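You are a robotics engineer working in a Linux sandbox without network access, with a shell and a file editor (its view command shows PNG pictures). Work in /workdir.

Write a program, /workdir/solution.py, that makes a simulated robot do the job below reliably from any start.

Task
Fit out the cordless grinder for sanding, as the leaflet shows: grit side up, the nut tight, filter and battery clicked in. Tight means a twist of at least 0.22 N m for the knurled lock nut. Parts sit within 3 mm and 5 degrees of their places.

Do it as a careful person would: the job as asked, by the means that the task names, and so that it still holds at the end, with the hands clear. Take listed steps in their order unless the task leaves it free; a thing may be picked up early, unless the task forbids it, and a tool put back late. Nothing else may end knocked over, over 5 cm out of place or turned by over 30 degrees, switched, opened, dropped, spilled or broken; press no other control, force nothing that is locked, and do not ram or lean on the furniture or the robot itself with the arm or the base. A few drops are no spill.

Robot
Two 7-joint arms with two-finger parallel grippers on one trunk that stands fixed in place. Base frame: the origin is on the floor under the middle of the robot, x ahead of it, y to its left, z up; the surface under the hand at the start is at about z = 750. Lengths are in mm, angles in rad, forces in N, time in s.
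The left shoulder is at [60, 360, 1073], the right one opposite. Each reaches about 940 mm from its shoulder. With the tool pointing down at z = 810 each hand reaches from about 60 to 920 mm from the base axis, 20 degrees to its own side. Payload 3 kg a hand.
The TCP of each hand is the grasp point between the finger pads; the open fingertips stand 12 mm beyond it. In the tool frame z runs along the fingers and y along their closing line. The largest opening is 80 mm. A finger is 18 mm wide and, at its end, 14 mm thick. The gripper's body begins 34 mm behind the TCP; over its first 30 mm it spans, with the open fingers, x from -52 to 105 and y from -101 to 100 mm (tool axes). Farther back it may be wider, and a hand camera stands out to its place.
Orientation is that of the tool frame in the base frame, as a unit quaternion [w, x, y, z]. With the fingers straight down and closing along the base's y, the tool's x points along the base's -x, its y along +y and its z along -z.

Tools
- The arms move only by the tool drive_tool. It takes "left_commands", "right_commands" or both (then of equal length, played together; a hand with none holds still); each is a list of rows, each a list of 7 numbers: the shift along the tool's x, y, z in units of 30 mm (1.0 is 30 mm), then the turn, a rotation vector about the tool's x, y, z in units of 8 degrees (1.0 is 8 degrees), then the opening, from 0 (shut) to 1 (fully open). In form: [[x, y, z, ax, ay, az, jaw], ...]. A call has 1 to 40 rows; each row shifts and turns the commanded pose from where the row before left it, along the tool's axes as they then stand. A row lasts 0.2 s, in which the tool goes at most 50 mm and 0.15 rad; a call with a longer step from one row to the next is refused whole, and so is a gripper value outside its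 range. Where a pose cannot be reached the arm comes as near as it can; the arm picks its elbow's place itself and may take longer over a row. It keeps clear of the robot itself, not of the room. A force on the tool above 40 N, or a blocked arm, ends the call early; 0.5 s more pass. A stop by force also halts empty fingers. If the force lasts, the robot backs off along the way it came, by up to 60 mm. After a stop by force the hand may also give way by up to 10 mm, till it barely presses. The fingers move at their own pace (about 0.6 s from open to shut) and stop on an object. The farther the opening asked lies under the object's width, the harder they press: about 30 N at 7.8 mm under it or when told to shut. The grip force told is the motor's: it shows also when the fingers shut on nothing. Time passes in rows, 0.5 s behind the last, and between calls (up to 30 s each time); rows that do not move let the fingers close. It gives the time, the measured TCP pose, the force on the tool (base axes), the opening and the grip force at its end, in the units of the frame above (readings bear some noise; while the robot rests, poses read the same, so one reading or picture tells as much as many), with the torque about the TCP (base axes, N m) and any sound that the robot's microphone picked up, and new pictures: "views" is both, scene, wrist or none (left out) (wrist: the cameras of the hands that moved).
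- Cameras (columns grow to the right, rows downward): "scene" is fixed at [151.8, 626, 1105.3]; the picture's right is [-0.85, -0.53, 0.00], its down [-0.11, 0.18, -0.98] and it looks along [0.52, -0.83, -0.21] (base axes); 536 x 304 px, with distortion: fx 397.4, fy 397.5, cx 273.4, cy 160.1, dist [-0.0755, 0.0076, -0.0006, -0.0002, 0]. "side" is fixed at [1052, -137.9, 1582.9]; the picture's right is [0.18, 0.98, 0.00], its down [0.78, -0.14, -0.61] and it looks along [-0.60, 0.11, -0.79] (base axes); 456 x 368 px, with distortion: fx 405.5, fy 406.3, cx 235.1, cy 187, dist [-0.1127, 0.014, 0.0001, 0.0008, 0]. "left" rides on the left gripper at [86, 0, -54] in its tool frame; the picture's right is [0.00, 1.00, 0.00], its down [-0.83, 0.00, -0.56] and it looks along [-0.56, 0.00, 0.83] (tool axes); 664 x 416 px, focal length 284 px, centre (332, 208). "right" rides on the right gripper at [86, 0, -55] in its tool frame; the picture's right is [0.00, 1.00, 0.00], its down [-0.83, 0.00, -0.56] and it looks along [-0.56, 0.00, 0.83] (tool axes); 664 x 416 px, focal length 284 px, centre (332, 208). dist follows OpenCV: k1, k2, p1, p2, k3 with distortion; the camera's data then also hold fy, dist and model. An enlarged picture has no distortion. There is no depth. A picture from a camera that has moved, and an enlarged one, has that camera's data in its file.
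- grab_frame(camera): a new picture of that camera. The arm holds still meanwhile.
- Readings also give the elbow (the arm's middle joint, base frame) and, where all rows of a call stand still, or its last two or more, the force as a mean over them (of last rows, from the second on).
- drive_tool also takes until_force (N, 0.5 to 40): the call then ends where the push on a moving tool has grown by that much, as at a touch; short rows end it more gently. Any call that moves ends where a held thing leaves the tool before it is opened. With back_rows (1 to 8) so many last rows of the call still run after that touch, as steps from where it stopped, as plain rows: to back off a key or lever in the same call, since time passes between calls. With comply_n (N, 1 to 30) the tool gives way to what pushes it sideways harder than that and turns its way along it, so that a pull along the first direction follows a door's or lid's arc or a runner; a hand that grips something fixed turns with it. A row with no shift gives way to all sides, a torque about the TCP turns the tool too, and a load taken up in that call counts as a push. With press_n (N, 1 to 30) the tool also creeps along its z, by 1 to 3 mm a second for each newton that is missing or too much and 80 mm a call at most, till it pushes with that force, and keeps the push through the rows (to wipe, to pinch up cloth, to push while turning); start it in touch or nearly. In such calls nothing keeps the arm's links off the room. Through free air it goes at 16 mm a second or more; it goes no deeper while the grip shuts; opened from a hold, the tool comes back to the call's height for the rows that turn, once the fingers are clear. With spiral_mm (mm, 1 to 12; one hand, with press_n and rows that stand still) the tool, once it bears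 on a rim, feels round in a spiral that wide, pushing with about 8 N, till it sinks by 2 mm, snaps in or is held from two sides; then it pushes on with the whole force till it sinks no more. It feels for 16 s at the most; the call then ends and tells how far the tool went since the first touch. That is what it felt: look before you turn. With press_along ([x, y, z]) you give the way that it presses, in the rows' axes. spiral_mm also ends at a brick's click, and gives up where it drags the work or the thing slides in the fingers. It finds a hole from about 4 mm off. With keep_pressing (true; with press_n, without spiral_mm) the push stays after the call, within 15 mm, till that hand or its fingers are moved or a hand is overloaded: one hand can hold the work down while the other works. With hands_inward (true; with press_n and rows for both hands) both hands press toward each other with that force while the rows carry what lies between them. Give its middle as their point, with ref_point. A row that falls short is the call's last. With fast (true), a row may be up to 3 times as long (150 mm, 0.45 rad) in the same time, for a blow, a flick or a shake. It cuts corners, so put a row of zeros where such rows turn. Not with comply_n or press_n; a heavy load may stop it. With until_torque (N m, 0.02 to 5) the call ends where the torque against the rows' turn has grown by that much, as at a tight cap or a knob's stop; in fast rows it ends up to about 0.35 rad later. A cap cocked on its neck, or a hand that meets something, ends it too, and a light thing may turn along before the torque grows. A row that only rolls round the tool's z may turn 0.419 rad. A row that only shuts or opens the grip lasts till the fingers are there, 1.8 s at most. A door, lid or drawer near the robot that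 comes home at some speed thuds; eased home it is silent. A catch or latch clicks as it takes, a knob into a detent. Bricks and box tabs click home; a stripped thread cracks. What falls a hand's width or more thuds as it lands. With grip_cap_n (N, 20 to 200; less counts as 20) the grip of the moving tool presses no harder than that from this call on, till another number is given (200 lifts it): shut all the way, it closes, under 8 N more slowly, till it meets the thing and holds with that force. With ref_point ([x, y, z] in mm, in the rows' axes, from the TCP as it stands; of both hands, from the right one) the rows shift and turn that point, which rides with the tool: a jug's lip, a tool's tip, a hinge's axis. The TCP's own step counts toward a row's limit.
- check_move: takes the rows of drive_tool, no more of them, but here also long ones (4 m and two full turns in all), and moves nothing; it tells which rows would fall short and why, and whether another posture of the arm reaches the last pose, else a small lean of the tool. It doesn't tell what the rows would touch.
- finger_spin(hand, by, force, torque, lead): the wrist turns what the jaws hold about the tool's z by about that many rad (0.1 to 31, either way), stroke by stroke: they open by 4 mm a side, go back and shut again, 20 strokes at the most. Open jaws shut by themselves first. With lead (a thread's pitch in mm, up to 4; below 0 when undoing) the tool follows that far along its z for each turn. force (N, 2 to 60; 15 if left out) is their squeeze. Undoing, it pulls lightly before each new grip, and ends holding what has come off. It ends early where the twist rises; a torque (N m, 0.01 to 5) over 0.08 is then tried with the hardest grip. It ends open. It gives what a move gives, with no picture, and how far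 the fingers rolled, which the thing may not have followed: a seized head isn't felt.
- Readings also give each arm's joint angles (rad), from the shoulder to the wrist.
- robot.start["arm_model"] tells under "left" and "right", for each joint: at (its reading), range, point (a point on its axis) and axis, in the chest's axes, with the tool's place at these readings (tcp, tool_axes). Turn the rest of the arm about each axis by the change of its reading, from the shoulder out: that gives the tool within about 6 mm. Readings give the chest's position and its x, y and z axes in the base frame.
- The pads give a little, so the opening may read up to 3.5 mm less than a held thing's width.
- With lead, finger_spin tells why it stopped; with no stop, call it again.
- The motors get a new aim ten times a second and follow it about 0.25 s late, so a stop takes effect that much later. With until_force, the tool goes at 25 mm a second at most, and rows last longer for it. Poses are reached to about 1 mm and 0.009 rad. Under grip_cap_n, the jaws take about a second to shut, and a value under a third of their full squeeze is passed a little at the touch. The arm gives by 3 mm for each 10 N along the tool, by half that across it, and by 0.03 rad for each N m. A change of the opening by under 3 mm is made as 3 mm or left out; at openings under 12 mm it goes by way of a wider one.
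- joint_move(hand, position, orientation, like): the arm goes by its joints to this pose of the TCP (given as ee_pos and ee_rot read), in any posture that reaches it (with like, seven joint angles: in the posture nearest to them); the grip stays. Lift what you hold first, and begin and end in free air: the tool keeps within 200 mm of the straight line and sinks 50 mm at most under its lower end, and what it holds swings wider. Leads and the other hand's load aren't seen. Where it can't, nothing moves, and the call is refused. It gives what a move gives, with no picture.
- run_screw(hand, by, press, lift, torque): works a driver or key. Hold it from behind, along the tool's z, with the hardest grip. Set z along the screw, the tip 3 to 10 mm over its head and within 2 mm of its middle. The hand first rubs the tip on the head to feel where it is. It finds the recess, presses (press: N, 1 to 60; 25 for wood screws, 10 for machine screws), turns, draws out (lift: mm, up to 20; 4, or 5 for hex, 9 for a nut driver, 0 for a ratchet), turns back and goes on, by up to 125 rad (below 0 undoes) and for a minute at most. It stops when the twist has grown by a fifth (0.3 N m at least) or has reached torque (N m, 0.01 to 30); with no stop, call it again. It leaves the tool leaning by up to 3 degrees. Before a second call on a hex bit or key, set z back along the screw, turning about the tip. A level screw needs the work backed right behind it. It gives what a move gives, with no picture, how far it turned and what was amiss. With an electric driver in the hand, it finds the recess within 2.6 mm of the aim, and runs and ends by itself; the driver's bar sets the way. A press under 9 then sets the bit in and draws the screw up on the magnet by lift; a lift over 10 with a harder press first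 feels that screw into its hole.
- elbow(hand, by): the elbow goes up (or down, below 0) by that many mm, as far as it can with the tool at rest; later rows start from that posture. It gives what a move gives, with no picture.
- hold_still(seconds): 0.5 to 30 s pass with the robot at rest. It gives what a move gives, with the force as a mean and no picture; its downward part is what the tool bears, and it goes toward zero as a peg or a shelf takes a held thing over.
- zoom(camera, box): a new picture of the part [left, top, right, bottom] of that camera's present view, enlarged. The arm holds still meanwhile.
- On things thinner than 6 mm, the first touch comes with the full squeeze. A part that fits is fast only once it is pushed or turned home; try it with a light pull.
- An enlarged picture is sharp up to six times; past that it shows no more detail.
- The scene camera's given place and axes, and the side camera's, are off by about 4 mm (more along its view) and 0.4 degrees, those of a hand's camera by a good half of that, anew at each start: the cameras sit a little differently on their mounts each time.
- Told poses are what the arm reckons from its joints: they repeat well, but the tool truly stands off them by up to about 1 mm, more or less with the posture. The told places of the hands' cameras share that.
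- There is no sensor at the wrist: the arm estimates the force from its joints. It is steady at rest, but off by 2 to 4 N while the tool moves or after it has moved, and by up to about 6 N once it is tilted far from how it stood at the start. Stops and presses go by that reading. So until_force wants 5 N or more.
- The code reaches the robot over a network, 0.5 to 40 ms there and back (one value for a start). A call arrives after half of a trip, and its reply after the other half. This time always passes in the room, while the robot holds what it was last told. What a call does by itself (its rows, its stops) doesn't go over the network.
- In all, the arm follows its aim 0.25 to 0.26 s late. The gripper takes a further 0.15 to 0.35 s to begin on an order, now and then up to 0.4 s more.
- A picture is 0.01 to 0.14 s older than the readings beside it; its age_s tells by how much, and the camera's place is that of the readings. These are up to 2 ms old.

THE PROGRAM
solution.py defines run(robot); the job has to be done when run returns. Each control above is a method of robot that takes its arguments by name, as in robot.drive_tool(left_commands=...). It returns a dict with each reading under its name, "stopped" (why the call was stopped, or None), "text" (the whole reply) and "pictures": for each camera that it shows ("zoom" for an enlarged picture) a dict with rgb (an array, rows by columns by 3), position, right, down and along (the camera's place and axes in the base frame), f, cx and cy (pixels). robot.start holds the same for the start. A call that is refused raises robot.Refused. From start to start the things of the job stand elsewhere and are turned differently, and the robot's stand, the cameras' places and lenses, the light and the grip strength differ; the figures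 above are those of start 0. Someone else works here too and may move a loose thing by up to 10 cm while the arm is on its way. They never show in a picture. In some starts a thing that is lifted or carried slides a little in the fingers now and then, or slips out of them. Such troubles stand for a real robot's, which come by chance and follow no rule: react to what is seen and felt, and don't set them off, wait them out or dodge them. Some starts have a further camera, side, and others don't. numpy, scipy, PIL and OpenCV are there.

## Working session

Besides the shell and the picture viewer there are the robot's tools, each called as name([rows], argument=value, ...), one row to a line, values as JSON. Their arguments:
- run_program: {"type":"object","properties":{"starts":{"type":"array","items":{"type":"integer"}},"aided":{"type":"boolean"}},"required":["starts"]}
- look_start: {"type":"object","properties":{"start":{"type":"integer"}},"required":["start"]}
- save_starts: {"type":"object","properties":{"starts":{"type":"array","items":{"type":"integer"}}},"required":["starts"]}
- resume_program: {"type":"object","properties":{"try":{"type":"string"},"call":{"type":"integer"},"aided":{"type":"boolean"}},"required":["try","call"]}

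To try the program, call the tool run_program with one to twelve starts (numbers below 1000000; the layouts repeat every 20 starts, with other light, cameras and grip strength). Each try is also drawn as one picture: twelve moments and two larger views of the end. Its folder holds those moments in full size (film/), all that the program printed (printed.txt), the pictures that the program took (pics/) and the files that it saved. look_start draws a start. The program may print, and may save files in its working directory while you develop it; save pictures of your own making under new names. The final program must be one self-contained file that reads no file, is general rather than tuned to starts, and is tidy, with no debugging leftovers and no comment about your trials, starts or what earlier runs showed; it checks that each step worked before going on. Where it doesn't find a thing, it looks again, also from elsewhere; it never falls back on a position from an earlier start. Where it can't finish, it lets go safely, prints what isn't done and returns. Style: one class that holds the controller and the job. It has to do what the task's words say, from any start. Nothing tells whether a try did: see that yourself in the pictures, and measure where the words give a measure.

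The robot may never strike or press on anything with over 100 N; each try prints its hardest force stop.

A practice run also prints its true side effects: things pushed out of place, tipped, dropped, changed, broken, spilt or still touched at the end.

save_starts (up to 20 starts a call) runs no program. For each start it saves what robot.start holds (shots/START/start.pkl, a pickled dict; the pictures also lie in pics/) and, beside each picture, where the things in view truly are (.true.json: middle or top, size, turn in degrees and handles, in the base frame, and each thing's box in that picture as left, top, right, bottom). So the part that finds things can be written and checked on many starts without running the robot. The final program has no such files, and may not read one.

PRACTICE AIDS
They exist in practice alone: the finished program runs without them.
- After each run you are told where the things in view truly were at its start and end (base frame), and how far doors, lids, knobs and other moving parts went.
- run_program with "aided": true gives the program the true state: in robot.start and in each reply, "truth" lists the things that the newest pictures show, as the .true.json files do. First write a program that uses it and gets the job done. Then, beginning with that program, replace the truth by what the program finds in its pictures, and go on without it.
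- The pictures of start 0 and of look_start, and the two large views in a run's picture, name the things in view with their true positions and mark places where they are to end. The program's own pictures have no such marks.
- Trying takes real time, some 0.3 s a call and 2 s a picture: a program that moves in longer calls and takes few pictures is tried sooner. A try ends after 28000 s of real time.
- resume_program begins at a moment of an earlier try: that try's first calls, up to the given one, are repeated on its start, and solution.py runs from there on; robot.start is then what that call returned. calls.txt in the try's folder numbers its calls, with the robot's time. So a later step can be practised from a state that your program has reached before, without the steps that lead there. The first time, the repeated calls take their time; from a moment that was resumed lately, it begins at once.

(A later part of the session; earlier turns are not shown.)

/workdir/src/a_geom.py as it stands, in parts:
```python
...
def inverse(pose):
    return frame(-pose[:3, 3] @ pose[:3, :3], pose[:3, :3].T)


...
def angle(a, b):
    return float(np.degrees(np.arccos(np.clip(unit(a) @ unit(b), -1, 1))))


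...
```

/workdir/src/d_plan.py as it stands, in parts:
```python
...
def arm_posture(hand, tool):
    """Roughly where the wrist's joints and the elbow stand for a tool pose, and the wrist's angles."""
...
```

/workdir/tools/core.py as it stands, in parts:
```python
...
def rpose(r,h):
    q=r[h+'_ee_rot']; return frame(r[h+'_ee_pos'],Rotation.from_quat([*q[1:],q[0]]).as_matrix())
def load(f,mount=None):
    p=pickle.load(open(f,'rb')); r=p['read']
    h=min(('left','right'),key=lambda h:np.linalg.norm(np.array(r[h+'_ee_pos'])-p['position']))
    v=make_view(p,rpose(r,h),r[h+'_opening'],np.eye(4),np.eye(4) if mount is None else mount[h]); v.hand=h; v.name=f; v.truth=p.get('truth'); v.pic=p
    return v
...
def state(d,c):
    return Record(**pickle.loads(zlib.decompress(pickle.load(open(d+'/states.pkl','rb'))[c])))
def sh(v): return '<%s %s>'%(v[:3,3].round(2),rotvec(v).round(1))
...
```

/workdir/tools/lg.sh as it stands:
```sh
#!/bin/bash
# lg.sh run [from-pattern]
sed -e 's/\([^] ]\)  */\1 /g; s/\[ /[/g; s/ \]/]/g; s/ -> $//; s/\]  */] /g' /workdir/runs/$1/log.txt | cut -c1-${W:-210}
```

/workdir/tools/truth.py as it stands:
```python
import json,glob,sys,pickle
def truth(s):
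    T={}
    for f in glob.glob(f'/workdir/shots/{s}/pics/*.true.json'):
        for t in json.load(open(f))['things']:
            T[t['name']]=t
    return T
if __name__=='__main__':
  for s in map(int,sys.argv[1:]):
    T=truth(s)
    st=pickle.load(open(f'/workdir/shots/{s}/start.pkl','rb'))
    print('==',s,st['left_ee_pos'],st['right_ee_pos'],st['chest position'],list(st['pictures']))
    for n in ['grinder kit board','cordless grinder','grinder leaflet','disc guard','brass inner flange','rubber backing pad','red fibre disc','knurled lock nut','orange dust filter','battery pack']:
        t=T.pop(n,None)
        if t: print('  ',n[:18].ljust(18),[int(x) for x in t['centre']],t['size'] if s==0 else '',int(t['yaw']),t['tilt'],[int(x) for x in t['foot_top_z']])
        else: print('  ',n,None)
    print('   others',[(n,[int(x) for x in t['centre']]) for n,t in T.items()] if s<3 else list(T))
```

View /workdir/runs/040_start41/film.png

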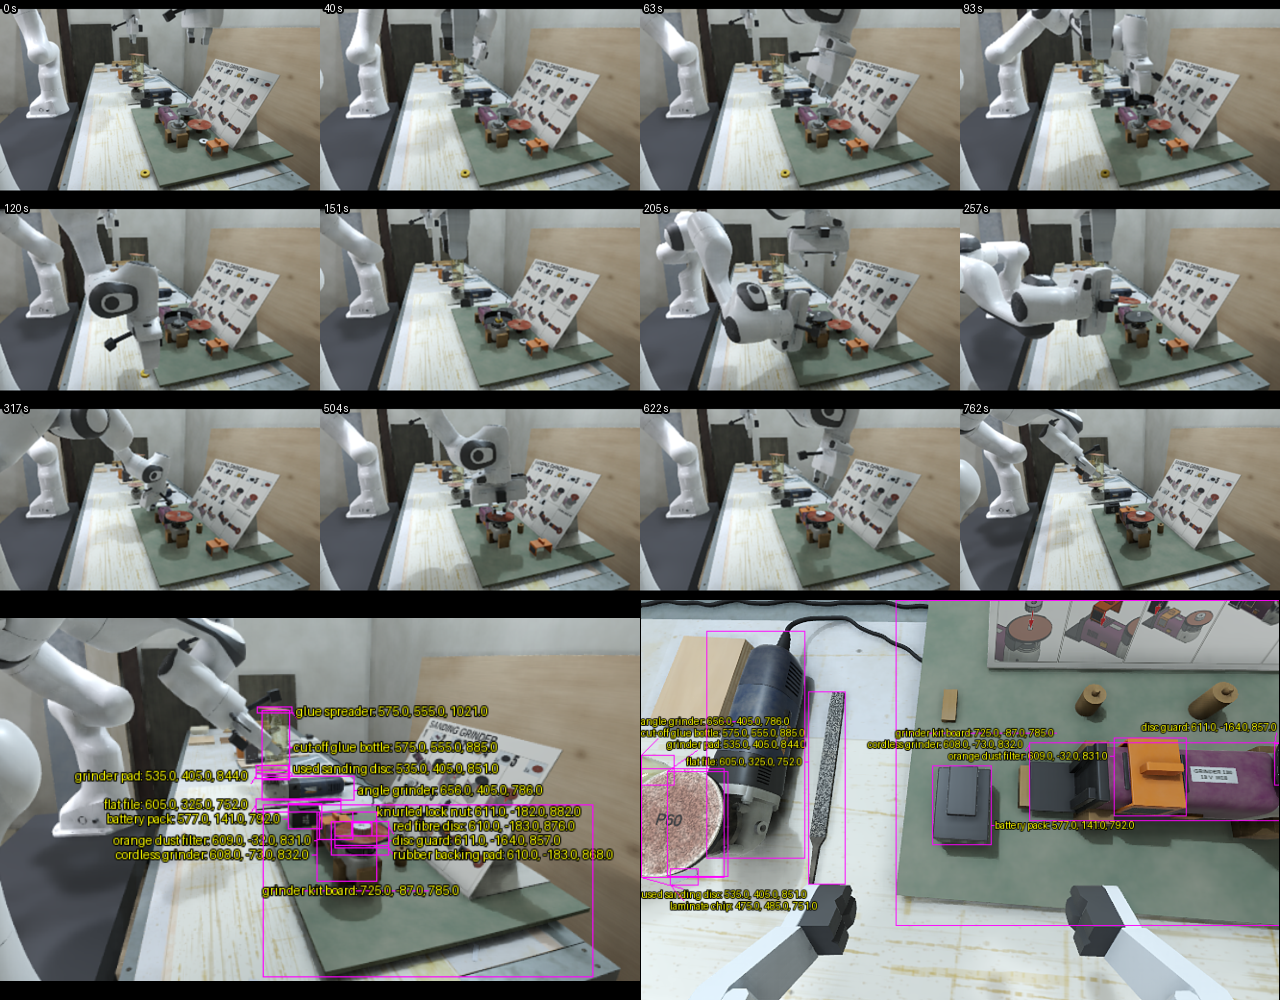

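```bash
cd /workdir && W=260 tools/lg.sh 040_start41 | sed -n '/install lock nut/,/install filter/p' | grep -v "twist\|grip_cap\|until_torque" | head -70; python3 - <<'EOF'
import pickle,numpy as np
st,log=pickle.load(open('/workdir/runs/040_start41/rec.pkl','rb'))
for i,(n,k,r) in enumerate(log,1):
    if not isinstance(r,str) and (n=='finger_spin' or (r['stopped'] and 'as much as' not in r['stopped'])): print(i,n,{a:b for a,b in k.items() if 'comm' not in a},r['text'][:900].replace('\n',' | '))
EOF
```

```text
[187] install lock nut -> (1296s)
[187] is_fitted lock nut -> False
[187] screw_on lock nut !! the lock nut did not become tight
[187] fetch lock nut -> <[0. 0. 114.5] [0. 0. 0.]> (115s)
[187] approach lock nut
[187] plan_fitting lock nut
[187] make_room lock nut -> (88s)
[187] move_aside lock nut -> True (88s)
[187] approach lock nut -> {hand=right grip={pose=<[0.2 -0.2 9.9] [-159.8 66.2 21.]> width=36 cost=1.50 fits=False} opening=50 target=<[-30. 325.1 6.] [0. 0. 0.]>} (35s)
[187] plan_move lock nut None -> {hand=right grip={pose=<[0.2 -0.2 9.9] [-159.8 66.2 21.]> width=36 cost=1.50 fits=False} opening=50 target=<[-30. 325.1 6.] [0. 0. 0.]>}
[187] travel <[400. 390. 1150.] [0. 180. 0.]> -> 2 calls room 25 j [2.3 0.9 -2.6 2.5 0.4 1.4 -0.5] (8s)
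[189] unwind -> (12s)
[191] * joint_move {'hand': 'left', 'position': [400, 390, 1150], 'orientation': [0, 0, 1, 0], 'like': [0.0, -0.6, 0.0, 2.4, 0.0, 1.3, 0.0]} [-205.7 568.5 383.4] F [-0.3 0.1 0.7] o 5.1 
[191] travel <[700.9 -231.2 827.5] [-159.7 66.4 21.1]> -> 2 calls room 10 j [0.2 0.7 -0.1 1.6 0.3 1. -2.4] (6s)
[193] sight_kit -> moved [-0.04 -0.78 -0.61] kit <[605.8 -180.3 767.3] [-0.1 -0.2 -0.2]> s0.92 n310
[194] sight lock nut -> True <[87.5 -43.4 6.5] [0.2 -0.6 -0.1]> m0.94 n130
[195] sight filter -> True <[104.9 -105. -0.1] [-0.2 0.1 -0.]> m0.94 n188
[197] * right [95.7 -52.5 59.2] F [1.5 0.8 0.] o 49.9 
[198] * right {'until_force': 9} [87.4 -44.2 16.6] F [-0.9 0.5 0.8] o 49.9 
[198] take lock nut {hand=right grip={pose=<[0.2 -0.2 9.9] [-159.8 66.2 21.]> width=36 cost=1.50 fits=False} opening=50 target=<[-30. 325.1 6.] [0. 0. 0.]>} -> (10s)
[199] * right [87.5 -44.2 16.7] F [-0.8 0.6 0.8] o 35.2 
[200] * right {'until_force': 15} [87.8 -43.7 41.6] F [-1.2 0.7 -1.4] o 35.2 
[200] sight_held -> in hand <[1.3 -0.1 10.5] [159.9 -66. -20.4]> at <[87. -42.6 31.2] [0.2 -0.4 -0.1]> m0.97
[201] set_down <[-30. 325.1 6.] [0. 0. 0.]> -> (42s)
[201] travel <[577.4 143.8 823.3] [-159.8 66.2 20.1]> -> 4 calls room 25 j [0.7 0.9 0.1 1.4 0.3 0.9 -1.8] (17s)
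[205] sight_held -> in hand <[1. -0.3 10.4] [159.6 -65.8 -20.3]> at <[-30.8 325.9 46.] [-0.2 0.4 0.5]> m0.98
[206] line_up <[-30. 325.1 6.] [0. 0. 0.]> 8 -> (14s)
[207] * right {'until_force': 15} [-28.5 323.4 23.2] F [-0.1 0.1 1.3] o 35.2 
[207] sight_held -> in hand <[1.1 -0.1 10.5] [159.9 -66. -20.1]> at <[-29.5 324.6 12.8] [0.1 0.1 -0.1]> m0.96
[208] sight_kit view -> moved [-1.54 0.01 1.17] kit <[605.3 -180.2 767.8] [0. -0.1 0.]> s0.91 n93
[210] * right {'until_force': 15} [-29.4 324.3 24.7] F [-0.9 -1.5 -0.9] o 35.2 
[210] sight_held -> in hand <[0.8 -0.2 10.6] [159.7 -65.8 -20.1]> at <[-30.5 325.8 14.2] [-0.3 -0.1 -0.3]> m0.97
[211] sight_kit view -> moved [0.29 0.04 -0.42] kit <[605.4 -180.2 767.8] [-0. -0.1 0.]> s0.95 n89
[213] * right {'until_force': 15} [-29.3 323.1 24.6] F [-0.4 -0.4 -0.5] o 35.2 
[213] sight_held -> in hand <[0.7 -0.4 10.6] [160. -66. -19.9]> at <[-30.4 324.9 14.1] [0.4 0.2 0.3]> m0.96
[214] sight_kit view -> moved [-0.07 0.13 0.05] kit <[605.4 -180. 767.8] [-0. -0.1 0.]> s0.96 n92
[216] * right {'until_force': 7} [-28.3 323.8 16.8] F [-1.5 -0.4 2.1] o 35.2 
[216] release -> (7s)
[216] back_off -> (7s)
[217] * right [-28.5 323.7 15.2] F [-1. 0.9 1.3] o 49.3 
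[218] approach lock nut -> {hand=right grip={pose=<[-0. -0. 8.] [-90. 155.9 0.]> width=36 cost=0.00 fits=True} opening=50 target=<[0. 0. 114.5] [0. 0. 0.]>} (14s)
[218] plan_fitting lock nut -> {hand=right grip={pose=<[-0. -0. 8.] [-90. 155.9 0.]> width=36 cost=0.00 fits=True} opening=50 target=<[0. 0. 114.5] [0. 0. 0.]>}
[218] travel <[575.8 145.5 827.] [-89.8 155.8 0.]> -> 2 calls room 25 j [1. 0.9 -0.3 1.4 0.3 0.9 -0.4] (4s)
[220] * right [-29.1 324.5 59.2] F [1.5 -0.5 1.5] o 80.1 
[220] sight_kit -> moved [0.09 -0.79 -0.02] kit <[605.7 -180.8 767.8] [-0. 0.1 0.1]> s0.91 n138
[221] sight lock nut -> True <[-29.7 325. 6.7] [-1.3 -0.5 -0.1]> m0.89 n146
[222] sight battery -> True <[-32.3 417.6 16.] [-104.4 19.8 -26.1]> m0.97 n141
[224] * right [-29.4 325.7 59.6] F [0.9 -0.5 0.8] o 49.9 
[225] * right {'until_force': 9} [-29.6 325.3 15.1] F [1.7 -0.7 1.5] o 49.9 
[225] take lock nut {hand=right grip={pose=<[-0. -0. 8.] [-90. 155.9 0.]> width=36 cost=0.00 fits=True} opening=50 target=<[0. 0. 114.5] [0. 0. 0.]>} -> (14s)
[226] * right [-29.5 325.2 15.1] F [1.8 -0.8 1.6] o 34.3 
[227] * right {'until_force': 15} [-29.5 325.1 40.2] F [0.5 0.5 -2.1] o 34.3 
[227] sight_held -> in hand <[0.4 -0.2 8.3] [90.1 -155.8 1.]> at <[-29.5 324.5 31.9] [-0.6 -0. -0.1]> m0.93
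[228] lower lock nut <[0. 0. 114.5] [0. 0. 0.]> 9.90 -> (37s)
[228] travel <[605.9 -180.1 919.1] [90.2 -155.7 1.]> -> 4 calls room 18 j [0.8 0.3 -0.5 2.1 0.2 0.8 -0.9] (17s)
[232] sight_held -> in hand <[-0.3 -0.4 8.6] [-90.1 155.7 -1.]> at <[0.8 0.6 143.1] [0.1 -0. -0.1]> m0.92
[233] sight_kit view -> moved [-0.43 0.31 0.33] kit <[605.5 -180.8 768.2] [-0.2 -0. -0.1]> s0.88 n346
[234] line_up <[0. 0. 114.5] [0. 0. 0.]> 14.50 -> (5s)
[235] * right {'until_force': 15} [-0.3 0. 137.1] F [0.3 -2.1 0.6] o 34.3 
[235] sight_held -> in hand <[0.2 -0.4 8.3] [-90.1 155.8 -0.9]> at <[0. -0.3 128.8] [0.2 0.1 0.1]> m0.92
[236] sight_kit view -> moved [-0.1 -0.23 -0.41] kit <[605.5 -180.9 767.8] [-0.1 -0.1 -0.1]> s0.89 n259
[239] * right {'until_force': 7} [-0.2 0.7 132.1] F [0.8 -0.4 0.8] o 34.3 stopped in row 6 (right hand): TOUCH
[239] sight_held -> in hand <[0.2 -0.2 8.] [89.9 -155.4 0.9]> at <[-0.2 0.4 124.1] [-0.3 0.3 -0.3]> m0.93
[240] run_down lock nut -> (33s)
[245] * finger_spin {'hand': 'right', 'by': 15, 'force': 20, 'torque': 0.3, 'lead': 1.5} [0. 1.1 121.2] F [0.5 -0.1 1.8] o 53.7 {'fingers rolled': 14.992, 'strokes': 6} 
[246] * finger_spin {'hand': 'right', 'by': 15, 'force': 20, 'torque': 0.3, 'lead': 1.5} [-0.5 0.7 121.1] F [1.1 -1.5 -0.5] o 53.7 {'fingers rolled': 14.486, 'strokes': 6} 
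[247] * finger_spin {'hand': 'right', 'by': 15, 'force': 20, 'torque': 0.3, 'lead': 1.5} [0.6 1.2 132.4] F [-1.8 0.8 -1.3] o 26.2 {'fingers rolled': 5.707, 'strokes': 3} the force on the tool passed its limit at 195 N (the readings are from after the stop)
[247] recover -> (6s)
[247] back_off -> (6s)
[248] * right [0.1 0.6 133.6] F [-0.1 0.3 -0.7] o 40.5 
242 drive_tool {'fast': True, 'until_torque': 0.2} clock: 346.6 | left_ee_pos: [400.4, 389.9, 1150.0] | left_ee_rot: [0.0, 0.0, 1.0, 0.0] | left_force: [-0.9, 1.0, 1.0] | left_torque: [-0.19, -0.06, 0.06] | left_opening: 5.1 | left_grasp_force: 0.0 | left_joint angles: [-0.105, -0.695, 0.014, 2.506, 0.009, 1.33, -0.096] | left_elbow: [-77.8, 343.9, 1368.1] | right_ee_pos: [604.9, -179.0, 899.6] | right_ee_rot: [-0.001, 0.393, 0.919, -0.006] | right_force: [2.6, 0.5, 0.0] | right_torque: [0.07, 0.01, 0.13] | right_opening: 34.3 | right_grasp_force: 39.0 | right_joint angles: [1.11, 0.457, -0.81, 2.101, 0.463, 0.778, 0.817] | right_elbow: [198.1, -215.9, 1331.0] | right joints allow a turn about the tool's z of: [1.571, -4.887] | chest position: [0.1, 0.1, 1073.0] | chest axes: [[1.0, 0.0, 0.0], [0.0, 1.0, 0.0], [0.0, 0.0, 1.0]] | stopped in row 8 (right hand): the torque grew by the amount asked; the commanded pose is now the measured one
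245 finger_spin {'hand': 'right', 'by': 15, 'force': 20, 'torque': 0.3, 'lead': 1.5} clock: 415.5 | left_ee_pos: [400.4, 389.9, 1150.0] | left_ee_rot: [0.0, 0.0, 1.0, 0.0] | left_force: [-0.9, 1.1, 0.8] | left_mean force: [-0.88, 1.11, 0.76] | left_torque: [-0.18, -0.07, -0.04] | left_opening: 5.1 | left_grasp_force: 0.0 | left_joint angles: [-0.105, -0.695, 0.014, 2.506, 0.009, 1.33, -0.096] | left_elbow: [-78.0, 343.9, 1369.0] | right_ee_pos: [605.4, -179.6, 889.0] | right_ee_rot: [0.0, 0.05, 0.999, 0.0] | right_force: [0.5, -0.1, 1.8] | right_mean force: [0.45, -0.25, 1.92] | right_torque: [0.13, -0.06, 0.09] | right_opening: 53.7 | right_grasp_force: 0.0 | right_joint angles: [0.571, 0.347, -0.253, 2.128, 0.134, 0.681, 0.326] | right_elbow: [224.8, -279.0, 1343.0] | chest position: [0.1, 0.1, 1073.0] | chest axes: [[1.0, 0.0, 0.0], [0.0, 1.0, 0.0], [0.0, 0.0, 1.0]] | fingers rolled: 14.992 | strokes: 6
246 finger_spin {'hand': 'right', 'by': 15, 'force': 20, 'torque': 0.3, 'lead': 1.5} clock: 475.6 | left_ee_pos: [400.3, 389.9, 1150.0] | left_ee_rot: [0.0, 0.0, 1.0, 0.0] | left_force: [-1.3, 1.4, -0.1] | left_mean force: [-1.34, 1.37, -0.03] | left_torque: [-0.24, -0.29, -0.16] | left_opening: 5.1 | left_grasp_force: 0.1 | left_joint angles: [-0.105, -0.695, 0.014, 2.506, 0.009, 1.33, -0.096] | left_elbow: [-78.1, 343.9, 1368.2] | right_ee_pos: [604.9, -180.0, 888.9] | right_ee_rot: [0.0, 0.846, 0.533, 0.001] | right_force: [1.1, -1.5, -0.5] | right_mean force: [0.85, -1.37, -0.64] | right_torque: [0.33, -0.02, 0.05] | right_opening: 53.7 | right_grasp_force: 0.0 | right_joint angles: [0.962, 0.421, -0.651, 2.119, 0.387, 0.717, 2.073] | right_elbow: [208.9, -234.0, 1335.0] | chest position: [0.1, 0.1, 1073.0] | chest axes: [[1.0, 0.0, 0.0], [0.0, 1.0, 0.0], [0.0, 0.0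, 1.0]] | fingers rolled: 14.486 | strokes: 6
247 finger_spin {'hand': 'right', 'by': 15, 'force': 20, 'torque': 0.3, 'lead': 1.5} clock: 504.3 | left_ee_pos: [400.6, 390.1, 1150.6] | left_ee_rot: [0.001, 0.0, 1.0, 0.0] | left_force: [0.7, 0.8, -1.1] | left_torque: [-0.09, 0.12, -0.03] | left_opening: 5.1 | left_grasp_force: 0.0 | left_joint angles: [-0.105, -0.698, 0.014, 2.506, 0.009, 1.33, -0.096] | left_elbow: [-79.0, 344.1, 1367.9] | right_ee_pos: [605.9, -179.4, 900.2] | right_ee_rot: [0.024, 0.762, 0.646, 0.032] | right_force: [-1.8, 0.8, -1.3] | right_torque: [-0.1, -0.22, 0.13] | right_opening: 26.2 | right_grasp_force: 0.0 | right_joint angles: [0.827, 0.333, -0.501, 2.182, 0.239, 0.6, 1.895] | right_elbow: [205.1, -260.9, 1348.0] | chest position: [0.4, 0.4, 1073.0] | chest axes: [[1.0, -0.0003, -0.0004], [0.0003, 1.0, -0.0003], [0.0004, 0.0003, 1.0]] | stops so far: 1, the hardest at 195 N | stopped: the force on the tool passed its limit at 195 N (the readings are from after the stop); the commanded pose is now the measured one | fingers rolled
259 finger_spin {'hand': 'right', 'by': 15, 'force': 20, 'torque': 0.3, 'lead': 1.5} clock: 531.9 | left_ee_pos: [400.4, 389.9, 1150.0] | left_ee_rot: [0.0, 0.0, 1.0, 0.0] | left_force: [0.2, 0.0, -0.8] | left_mean force: [0.34, 0.0, -0.82] | left_torque: [-0.01, 0.0, -0.04] | left_opening: 5.1 | left_grasp_force: 0.1 | left_joint angles: [-0.105, -0.695, 0.014, 2.506, 0.009, 1.33, -0.096] | left_elbow: [-77.9, 344.0, 1368.0] | right_ee_pos: [610.5, -181.9, 890.0] | right_ee_rot: [0.001, -0.225, 0.974, -0.001] | right_force: [0.5, -0.6, 0.2] | right_mean force: [0.72, -0.58, 0.1] | right_torque: [0.08, -0.16, 0.06] | right_opening: 54.6 | right_grasp_force: 0.0 | right_joint angles: [0.546, 0.353, -0.236, 2.115, 0.124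, 0.684, -0.225] | right_elbow: [228.3, -280.8, 1342.1] | chest position: [0.1, 0.1, 1073.0] | chest axes: [[1.0, 0.0, 0.0], [0.0, 1.0, 0.0], [0.0, 0.0, 1.0]] | stops so far: 1, the hardest at 195 N | fingers rolled: 0.471 | strokes: 2 | stopped: the twist at the wrist rose to the torque asked for
```

```bash
cd /workdir && python3 - <<'EOF'
import pickle,numpy as np,glob
exec(open('/workdir/tools/core.py').read())
for d in sorted(glob.glob('runs/040_*'))+sorted(glob.glob('runs/038_*')):
    st,log=pickle.load(open(d+'/rec.pkl','rb')); print(d)
    S=pickle.load(open(d+'/states.pkl','rb'))
    for i,(n,k,r) in enumerate(log,1):
        if isinstance(r,str): continue
        if n=='finger_spin' or ('until_torque' in k and (r['stopped'] or '41' in d)) or ('41' in d and 239<=i<=249):
            s=state(d,i-1); h=s.hand; T=inverse(s.kit)@rpose(r,h)
            print('  ',i,n[:6],h[0],T[:3,3].round(1),'tilt %.1f'%angle(T[:3,2],-Z),'o',r[h+'_opening'],'tq',r[h+'_torque'][2],r.get('fingers rolled'),r.get('strokes'),(r['stopped'] or '')[:60])
EOF
```

```text
runs/040_start41
   239 drive_ r [ -0.2   0.7 132.1] tilt 0.7 o 34.3 tq 0.13 None None stopped in row 6 (right hand): the force on the tool changedTraceback (most recent call last):
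  File "<stdin>", line 9, in <module>
  File "<string>", line 5, in rpose
KeyError: 'right_ee_rot'
```

```bash
cd /workdir && python3 - <<'EOF'
import pickle,numpy as np,glob
exec(open('/workdir/tools/core.py').read())
for d in sorted(glob.glob('runs/040_*'))+sorted(glob.glob('runs/038_*')):
    st,log=pickle.load(open(d+'/rec.pkl','rb')); print(d)
    for i,(n,k,r) in enumerate(log,1):
        if isinstance(r,str) or 'right_ee_rot' not in r: continue
        if n=='finger_spin' or ('until_torque' in k and (r['stopped'] or '41' in d)) or ('41' in d and 239<=i<=249):
            s=state(d,i-1); h=s.hand; T=inverse(s.kit)@rpose(r,h)
            print('  ',i,n[:6],h[0],T[:3,3].round(1),'tilt %.1f'%angle(T[:3,2],-Z),'o',r[h+'_opening'],'tq',r[h+'_torque'][2],r.get('fingers rolled'),r.get('strokes'),(r['stopped'] or '')[-45:])
EOF
W=200 tools/lg.sh 040_start41 | sed -n '/^\[240\] run_down/,/^\[245\]/p;/^\[248\]/,/install filter/p' | head -50
```

```text
runs/040_start41
   239 drive_ r [ -0.2   0.7 132.1] tilt 0.7 o 34.3 tq 0.13 None None  the row's line, as far along as the tool got
   241 drive_ r [ -0.2   0.7 132.1] tilt 0.6 o 34.3 tq 0.15 None None 
   242 drive_ r [ -0.4   1.6 131.8] tilt 0.7 o 34.3 tq 0.13 None None d; the commanded pose is now the measured one
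   243 drive_ r [ -0.4   1.6 131.8] tilt 0.7 o 48.4 tq 0.13 None None 
   244 drive_ r [  0.3  -0.  123.3] tilt 0.0 o 48.4 tq 0.12 None None 
   245 finger r [  0.    1.1 121.2] tilt 0.1 o 53.7 tq 0.09 14.992 6 
   246 finger r [ -0.5   0.7 121.1] tilt 0.2 o 53.7 tq 0.05 14.486 6 
   247 finger r [  0.6   1.2 132.4] tilt 4.5 o 26.2 tq 0.13 5.707 3 ); the commanded pose is now the measured one
   248 drive_ r [  0.1   0.6 133.6] tilt 4.4 o 40.5 tq 0.27 None None 
   249 drive_ r [ -3.    0.3 178.3] tilt 4.4 o 40.5 tq 0.22 None None 
   259 finger r [  0.3   1.1 122.1] tilt 0.3 o 54.6 tq 0.06 0.471 2 ist at the wrist rose to the torque asked for
runs/040_start43
   219 drive_ l [  0.2   0.5 130.8] tilt 0.2 o 35.3 tq 0.02 None None d; the commanded pose is now the measured one
   222 finger l [ -0.2   0.7 121.2] tilt 0.4 o 53.6 tq 0.02 14.992 6 
   223 finger l [ -0.4   0.5 121.5] tilt 1.0 o 53.6 tq 0.07 14.992 7 
   224 finger l [ -0.   0. 122.] tilt 0.5 o 53.6 tq -0.02 5.445 8 ist at the wrist rose to the torque asked for
runs/040_start45
   265 drive_ r [ -0.2   1.4 131. ] tilt 0.4 o 34.3 tq 0.16 None None d; the commanded pose is now the measured one
   268 finger r [ -0.3   0.7 121. ] tilt 0.6 o 53.8 tq 0.01 14.992 6 
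   269 finger r [ -0.3   0.3 121.2] tilt 0.8 o 53.8 tq 0.12 14.992 6 
   270 finger r [ -0.2   0.3 121.4] tilt 1.1 o 53.3 tq 0.0 6.004 6 ist at the wrist rose to the torque asked for
runs/040_start50
   263 drive_ r [ -0.1   0.6 129.8] tilt 0.4 o 34.6 tq 0.01 None None d; the commanded pose is now the measured one
   266 finger r [  0.4   0.4 122.1] tilt 0.5 o 53.6 tq -0.04 14.992 6 
   267 finger r [  0.3   0.1 122.5] tilt 1.2 o 53.5 tq -0.15 14.992 7 
   268 finger r [  0.1  -0.1 122.4] tilt 1.3 o 52.7 tq -0.08 0.192 2 ist at the wrist rose to the torque asked for
runs/040_start60
   284 drive_ r [ -1.4   0.6 131.3] tilt 0.2 o 35.5 tq 0.1 None None d; the commanded pose is now the measured one
   287 finger r [  0.2   0.6 121.4] tilt 0.1 o 55.7 tq -0.02 14.992 6 
   288 finger r [  0.   -0.1 121.5] tilt 0.1 o 54.5 tq 0.07 14.992 6 
   289 finger r [  0.    0.5 121.6] tilt 0.2 o 54.7 tq -0.06 5.62 4 ist at the wrist rose to the torque asked for
runs/040_start62
   272 drive_ l [ -1.1  -0.5 129.5] tilt 0.1 o 35.1 tq 0.2 None None d; the commanded pose is now the measured one
   275 finger l [ -0.2  -0.1 121. ] tilt 0.2 o 54.0 tq -0.08 14.992 7 
   276 finger l [ -0.1   0.2 120.9] tilt 0.2 o 53.5 tq 0.12 13.823 7 ist at the wrist rose to the torque asked for
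runs/040_start64
   314 drive_ r [ -0.    0.5 130.8] tilt 0.2 o 35.0 tq 0.0 None None d; the commanded pose is now the measured one
   317 finger r [ -0.1   0.3 121.2] tilt 0.3 o 53.8 tq -0.01 14.992 6 
   318 finger r [ -0.6  -0.3 121.7] tilt 0.2 o 53.6 tq -0.12 14.835 6 
   319 finger r [  0.1   0.8 121.2] tilt 0.3 o 53.0 tq -0.12 4.8 5 ist at the wrist rose to the torque asked for
runs/040_start66
   321 drive_ r [  0.5   0.1 127.6] tilt 0.2 o 34.5 tq 0.03 None None d; the commanded pose is now the measured one
   324 finger r [ -0.1   0.2 121. ] tilt 0.2 o 53.5 tq 0.1 14.992 6 
   325 finger r [ -0.2   0.5 121.3] tilt 0.4 o 52.8 tq -0.01 4.52 4 ist at the wrist rose to the torque asked for
runs/040_start67
   249 drive_ r [  0.6   0.1 132.1] tilt 0.5 o 34.4 tq 0.14 None None d; the commanded pose is now the measured one
   252 finger r [  0.3   0.3 120.8] tilt 0.2 o 53.6 tq -0.06 14.992 6 
   253 finger r [  0.2   0.7 120.9] tilt 0.9 o 53.6 tq -0.1 14.992 7 
   254 finger r [ -0.3   0.8 121.7] tilt 0.2 o 53.6 tq -0.02 7.854 7 ist at the wrist rose to the torque asked for
runs/040_start72
   310 drive_ r [ -0.6   1.  127.1] tilt 0.1 o 34.5 tq 0.02 None None d; the commanded pose is now the measured one
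   313 finger r [  0.2   0.6 121.4] tilt 0.2 o 53.6 tq -0.08 14.992 6 
   314 finger r [  0.1   1.3 121.2] tilt 0.2 o 53.6 tq -0.15 1.117 3 ist at the wrist rose to the torque asked for
runs/038_start40
runs/038_start42
   245 drive_ l [ -0.3  -0.3 129.2] tilt 0.3 o 35.5 tq 0.04 None None d; the commanded pose is now the measured one
   248 finger l [ -0.6  -0.3 120.9] tilt 0.1 o 54.6 tq 0.06 14.992 6 
   249 finger l [ -0.3  -0.6 121. ] tilt 0.5 o 54.2 tq 0.08 14.992 7 
   250 finger l [ -0.8   0.6 121. ] tilt 0.5 o 53.5 tq 0.02 0.838 2 ist at the wrist rose to the torque asked for
runs/038_start44
runs/038_start46
runs/038_start47
runs/038_start48
   294 drive_ l [  0.6   1.3 129.3] tilt 0.3 o 35.1 tq -0.04 None None d; the commanded pose is now the measured one
   297 finger l [ -0.7   0.5 121. ] tilt 0.2 o 54.0 tq 0.07 14.992 6 
   298 finger l [ -0.3   0.8 121.2] tilt 0.2 o 54.2 tq -0.15 13.823 8 ist at the wrist rose to the torque asked for
runs/038_start49
   393 drive_ r [  2.1   0.2 130.2] tilt 0.4 o 35.1 tq -0.02 None None d; the commanded pose is now the measured one
   396 finger r [ -0.2   0.5 121.2] tilt 0.3 o 54.0 tq -0.02 14.992 6 
   397 finger r [ -0.3   0.9 121.5] tilt 0.5 o 54.0 tq -0.17 14.992 7 
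   398 finger r [ -0.2   1.1 121.3] tilt 0.8 o 53.6 tq -0.26 0.367 2 ist at the wrist rose to the torque asked for
runs/038_start52
runs/038_start57
   299 drive_ r [ -0.5   2.7 128.5] tilt 0.2 o 34.5 tq -0.13 None None d; the commanded pose is now the measured one
   302 finger r [ -0.    1.1 121.1] tilt 0.3 o 53.7 tq -0.17 14.992 6 
   303 finger r [  0.4   0.9 122.2] tilt 0.1 o 53.0 tq -0.1 13.596 6 ist at the wrist rose to the torque asked for
runs/038_start58
   291 drive_ r [ -0.6   0.1 124.2] tilt 0.3 o 35.2 tq -0.06 None None d; the commanded pose is now the measured one
   294 finger r [ -0.6   0.1 121.9] tilt 0.3 o 80.0 tq -0.06 8.919 6 ist at the wrist rose to the torque asked for
[240] run_down lock nut -> (33s)
[241] twist <[605.2 -180.2 891.9] [-0.1 -0.1 -0.1]> 2041 1.50 -> inf (19s)
[242] * right {'fast': True, 'until_torque': 0.2} [-0.4 1.6 131.8] F [2.6 0.5 0.] o 34.3 stopped in row 8 (right hand): the torque grew by the amount asked
[243] * right {'grip_cap_n': 200} [-0.4 1.6 131.8] F [2.1 -0.7 0.6] o 48.4 
[245] * finger_spin {'hand': 'right', 'by': 15, 'force': 20, 'torque': 0.3, 'lead': 1.5} [0. 1.1 121.2] F [0.5 -0.1 1.8] o 53.7 {'fingers rolled': 14.992, 'strokes': 6} 
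[248] * right [0.1 0.6 133.6] F [-0.1 0.3 -0.7] o 40.5 
[249] find lock nut -> (9s)
[249] survey [0. 0. 114.5] -> (9s)
[249] look_at [0. 0. 0.] -> view (7s)
[249] travel <[582.6 -180.9 1006.7] [-0. -161. -0.]> -> 2 calls room 25 j [0.6 0.3 -0.3 1.8 0.2 1.4 0.2] (4s)
[252] * right [-23.1 -0.6 239.] F [-1.1 -0.7 -0.6] o 79.4 
[252] sight_kit -> moved [5.1 -2.82 0.22] kit <[609.9 -182.9 767.9] [0. 0.1 0.4]> s0.86 n538
[253] sight lock nut -> True <[0.2 0.8 114.8] [0.9 0.2 -0.]> m0.92 n129
[254] sight filter -> True <[111.8 -107. -0.5] [-0.1 -0.1 1.4]> m0.88 n224
[255] is_fitted lock nut -> False
[255] screw_on lock nut -> (54s)
[255] travel <[610.5 -182.1 935.6] [0.7 -179.9 -0.]> -> 2 calls room 25 j [0.6 0.3 -0.3 2.1 0.1 0.8 0.2]
[257] * right [0.4 -0. 168.3] F [-1.3 1.2 2.5] o 47.5 
[258] * right {'until_force': 9} [1.2 1.4 122.] F [1.3 -0.2 0.1] o 47.5 
[259] * finger_spin {'hand': 'right', 'by': 15, 'force': 20, 'torque': 0.3, 'lead': 1.5} [0.3 1.1 122.1] F [0.5 -0.6 0.2] o 54.6 {'fingers rolled': 0.471, 'strokes': 2} the twist at the wrist rose to 
[259] back_off
[260] * right [0.3 1.1 122.1] F [0.8 -0.8 0.1] o 68.6 
[261] inspect lock nut -> <[-0.1 0.4 114.8] [-0.8 0.1 -0.]>
[262] is_fitted lock nut -> True
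[262] keep_guard_level -> (152s)
[262] look_at [0. 0. 72.] 250 -> view (4s)
[262] travel <[608.1 -182.9 1001.6] [-0. -161. -0.]> -> 2 calls room 25 j [0.5 0.4 -0.3 1.8 0.2 1.4 0.2]
[265] * right [-2.6 -0.2 233.1] F [0.9 -1.1 -0.8] o 79.6 
[265] sight_kit -> moved [-0.13 0.15 0.15] kit <[609.8 -182.8 768.] [0. 0.1 0.4]> s0.85 n576
[266] inspect guard -> <[0.7 1.4 76.6] [-12.2 3.1 0.4]>
[267] level_guard 12.61 -> (138s)
[267] prop_guard -> (37s)
[267] travel <[400. -550. 1150.] [0. 180. 0.]> -> 2 calls room 25 j [0.2 -0.7 -0.6 2.4 -0.4 1.3 -0.2]
[269] travel <[611.3 -102.8 909.7] [-126.7 -127.7 0.1]> -> 2 calls room 25 j [0.4 0.7 0.3 1.4 -0.3 1. -0.7] (5s)
[271] * left [1.6 79.9 141.1] F [-0.3 0.3 1.] o 0.0 
[271] sight_kit -> moved [0.66 0.65 -0.85] kit <[610.7 -181.8 766.9] [0.2 -0. 0.4]> s0.95 n274
[274] * left {'until_force': 5} [1.2 69.3 102.2] F [-0.4 1.2 -1.1] o 0.0 
[275] * left {'until_force': 7} [1.2 66.3 106.] F [-0.9 3.8 -1.] o 0.0 stopped in row 18 (left hand): TOUCH
[275] travel <[611.1 -255.3 851.4] [-64.4 -64.9 -71.9]> -> 2 calls room 15 j [0.1 0.9 -0.3 1.9 1.6 2. 0.4] (18s)
[277] * right [0.2 -74.3 85.2] F [-1.1 2.1 2.6] o 57.6 
[277] sight_kit -> moved [0.12 -0.68 1.11] kit <[610.8 -182.5 768.] [0.1 -0. 0.3]> s0.88 n369
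[280] * right {'until_force': 7} [-0.3 -13.5 84.4] F [-3. -1.1 1.6] o 57.6 
[281] * right [-0.3 -12.8 84.8] F [-1.2 -1.2 2.1] o 46.4 
[282] travel <[400. 390. 1150.] [0. 180. 0.]> -> 2 calls room 25 j [-0.1 -0.7 0. 2.5 0. 1.3 -0.1] (12s)
[285] * right {'until_force': 12} [-0.3 -12.8 84.3] F [-3.5 1. 12.] o 46.4 
[286] * right {'until_force': 12} [0.4 -11.8 84.1] F [-7.6 -8. 13.9] o 46.4 
[287] * right [0.2 -11.8 84.1] F [-1.8 1.5 2.] o 58.3 
[289] look_at [0. 0. 72.] 250 -> view (8s)
[289] travel <[608.8 -182.7 1001.7] [-0. -161. -0.]> -> 3 calls room 25 j [0.7 0.4 -0.5 1.7 0.2 1.4 0.1] (5s)
[293] * right [-1.8 0.3 234.4] F [-0.6 -1.4 0.2] o 80.1 
```

```bash
cd /workdir && python3 - <<'EOF'
exec(open('/workdir/tools/core.py').read())
d='runs/040_start41'
st,log=pickle.load(open(d+'/rec.pkl','rb'))
for i,(n,k,r) in enumerate(log,1):
    if isinstance(r,str): continue
    if 356<=i<=470 and n=='drive_tool':
        T=rpose(r,'right'); a=arm_posture('right',T)
        print(i,list(k)[0][:5],len(list(k.values())[0]),sh(T),np.round(r['right_joint angles'],2),r['right_elbow'],'model: span %.0f roll %.0f bend %.0f twist %.0f'%(a.span,a.roll,a.bend,a.twist),a.links[-1].round(0),r['text'].split('\n')[-1][:150])
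    if i==358: print(r['text'])
print(st['arm_model']['right'])
EOF
grep -h "travel" runs/040*/log.txt | grep -o "j \[.*\]" | tr -d 'j[]' | awk '{v=$5<0?-$5:$5; b=int(v*5)/5; h[b]++} END{for(k in h) print k,h[k]}' | sort -n | tr '\n' ';'; grep -c CHECK runs/040*/log.txt
```

```text
357 left_ 24 <[ 400.8 -551.2 1149.8] [   0.4 -179.9   -0.5]> [ 0.31 -0.7  -0.65  2.37 -0.4   1.38 -0.14] [-69.1, -454.0, 1358.0] model: span 416 roll -30 bend 86 twist 0 [ -17. -317. 1388.] stops so far: 1, the hardest at 195 N
every row is in reach
359 right 24 <[520.7 137.8 819.5] [-165.8   -0.4  -69.6]> [ 1.45  1.19 -0.64  1.19  2.86 -0.58  1.48] [147.8, -51.0, 1130.1] model: span 540 roll -69 bend 35 twist 74 [ 224. -157. 1270.] stops so far: 1, the hardest at 195 N
360 right 1 <[520.9 140.2 822.4] [-165.5   -1.4  -69.2]> [ 1.45  1.18 -0.64  1.19  2.85 -0.58  1.47] [148.0, -50.8, 1133.0] model: span 541 roll -70 bend 34 twist 74 [ 224. -158. 1271.] stops so far: 1, the hardest at 195 N
363 right 3 <[521.  140.1 822.3] [-165.5   -1.4  -69.2]> [ 1.45  1.18 -0.64  1.19  2.85 -0.58  1.47] [148.0, -50.8, 1133.0] model: span 541 roll -70 bend 34 twist 74 [ 224. -158. 1271.] stops so far: 1, the hardest at 195 N
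364 right 11 <[528.8 139.  814.3] [-165.5   -1.4  -69.2]> [ 1.42  1.2  -0.63  1.16  2.85 -0.58  1.47] [155.1, -51.9, 1124.0] model: span 546 roll -70 bend 34 twist 74 [ 230. -156. 1264.] stops so far: 1, the hardest at 195 N
365 right 3 <[528.7 139.2 814.1] [-165.1   -1.1  -69.7]> [ 1.43  1.2  -0.64  1.17  2.84 -0.56  1.48] [152.8, -51.0, 1124.0] model: span 546 roll -69 bend 34 twist 75 [ 230. -156. 1264.] stops so far: 1, the hardest at 195 N
366 right 4 <[497.3 138.3 845.2] [-165.1   -1.1  -69.7]> [ 1.51  1.08 -0.62  1.32  2.74 -0.57  1.57] [125.9, -53.1, 1162.0] model: span 522 roll -69 bend 36 twist 73 [ 206. -167. 1292.] stops so far: 1, the hardest at 195 N
383 right 14 <[495.9 136.7 879.9] [-164.3   -1.6  -69.8]> [ 1.56  1.02 -0.7   1.36  2.85 -0.56  1.45] [117.1, -57.9, 1183.1] model: span 512 roll -72 bend 36 twist 71 [ 195. -181. 1311.] stops so far: 1, the hardest at 195 N
416 right 12 <[496.7 134.7 903.8] [-163.7   -2.1  -69.6]> [ 1.56  0.96 -0.7   1.4   2.83 -0.57  1.43] [116.0, -64.9, 1201.0] model: span 506 roll -74 bend 36 twist 69 [ 188. -192. 1323.] stops so far: 1, the hardest at 195 N
449 right 11 <[496.1 133.1 927.2] [-163.1   -2.5  -69.7]> [ 1.57  0.91 -0.7   1.42  2.81 -0.57  1.41] [113.9, -72.0, 1218.2] model: span 500 roll -77 bend 36 twist 68 [ 180. -203. 1333.] stops so far: 1, the hardest at 195 N
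{'at': [0.14032, 0.10629, 0.08901, 1.75057, -0.00995, 1.28439, 0.23178], 'range': [[-2.86234, 2.86234], [-1.72788, 1.72788], [-2.86234, 2.86234], [0.10472, 3.03687], [-2.86234, 2.86234], [-0.57596, 3.12414], [-3.64774, 2.07694]], 'point': [[60.0, -360.0, 0.0], [60.0, -360.0, 0.0], [93.2, -355.3, 314.2], [173.1, -336.6, 305.5], [554.5, -247.5, 276.4], [554.5, -247.5, 276.4], [640.2, -227.3, 169.5]], 'axis': [[0.0, 0.0, 1.0], [-0.1398, 0.9902, 0.0], [0.1051, 0.0148, 0.9944], [-0.2267, 0.9739, 0.0094], [0.9339, 0.2202, -0.2818], [-0.2295, 0.9733, -0.0001], [0.0007, 0.0001, -1.0]], 'slides': [False, False, False, False, False, False, False], 'tcp': [640.3, -227.3, 69.5], 'tool_axes': [[-1.0, 0.0003, -0.0007], [0.0003, 1.0, 0.0001], [0.0007, 0.0001, -1.0]]}
0 181;0.2 150;0.4 40;0.6 42;0.8 13;1 5;1.2 7;1.4 7;1.6 13;1.8 6;2 1;2.8 1;runs/040_start41/log.txt:256
runs/040_start43/log.txt:0
runs/040_start45/log.txt:0
runs/040_start50/log.txt:0
runs/040_start60/log.txt:0
runs/040_start62/log.txt:0
runs/040_start64/log.txt:0
runs/040_start66/log.txt:0
runs/040_start67/log.txt:0
runs/040_start72/log.txt:0
```

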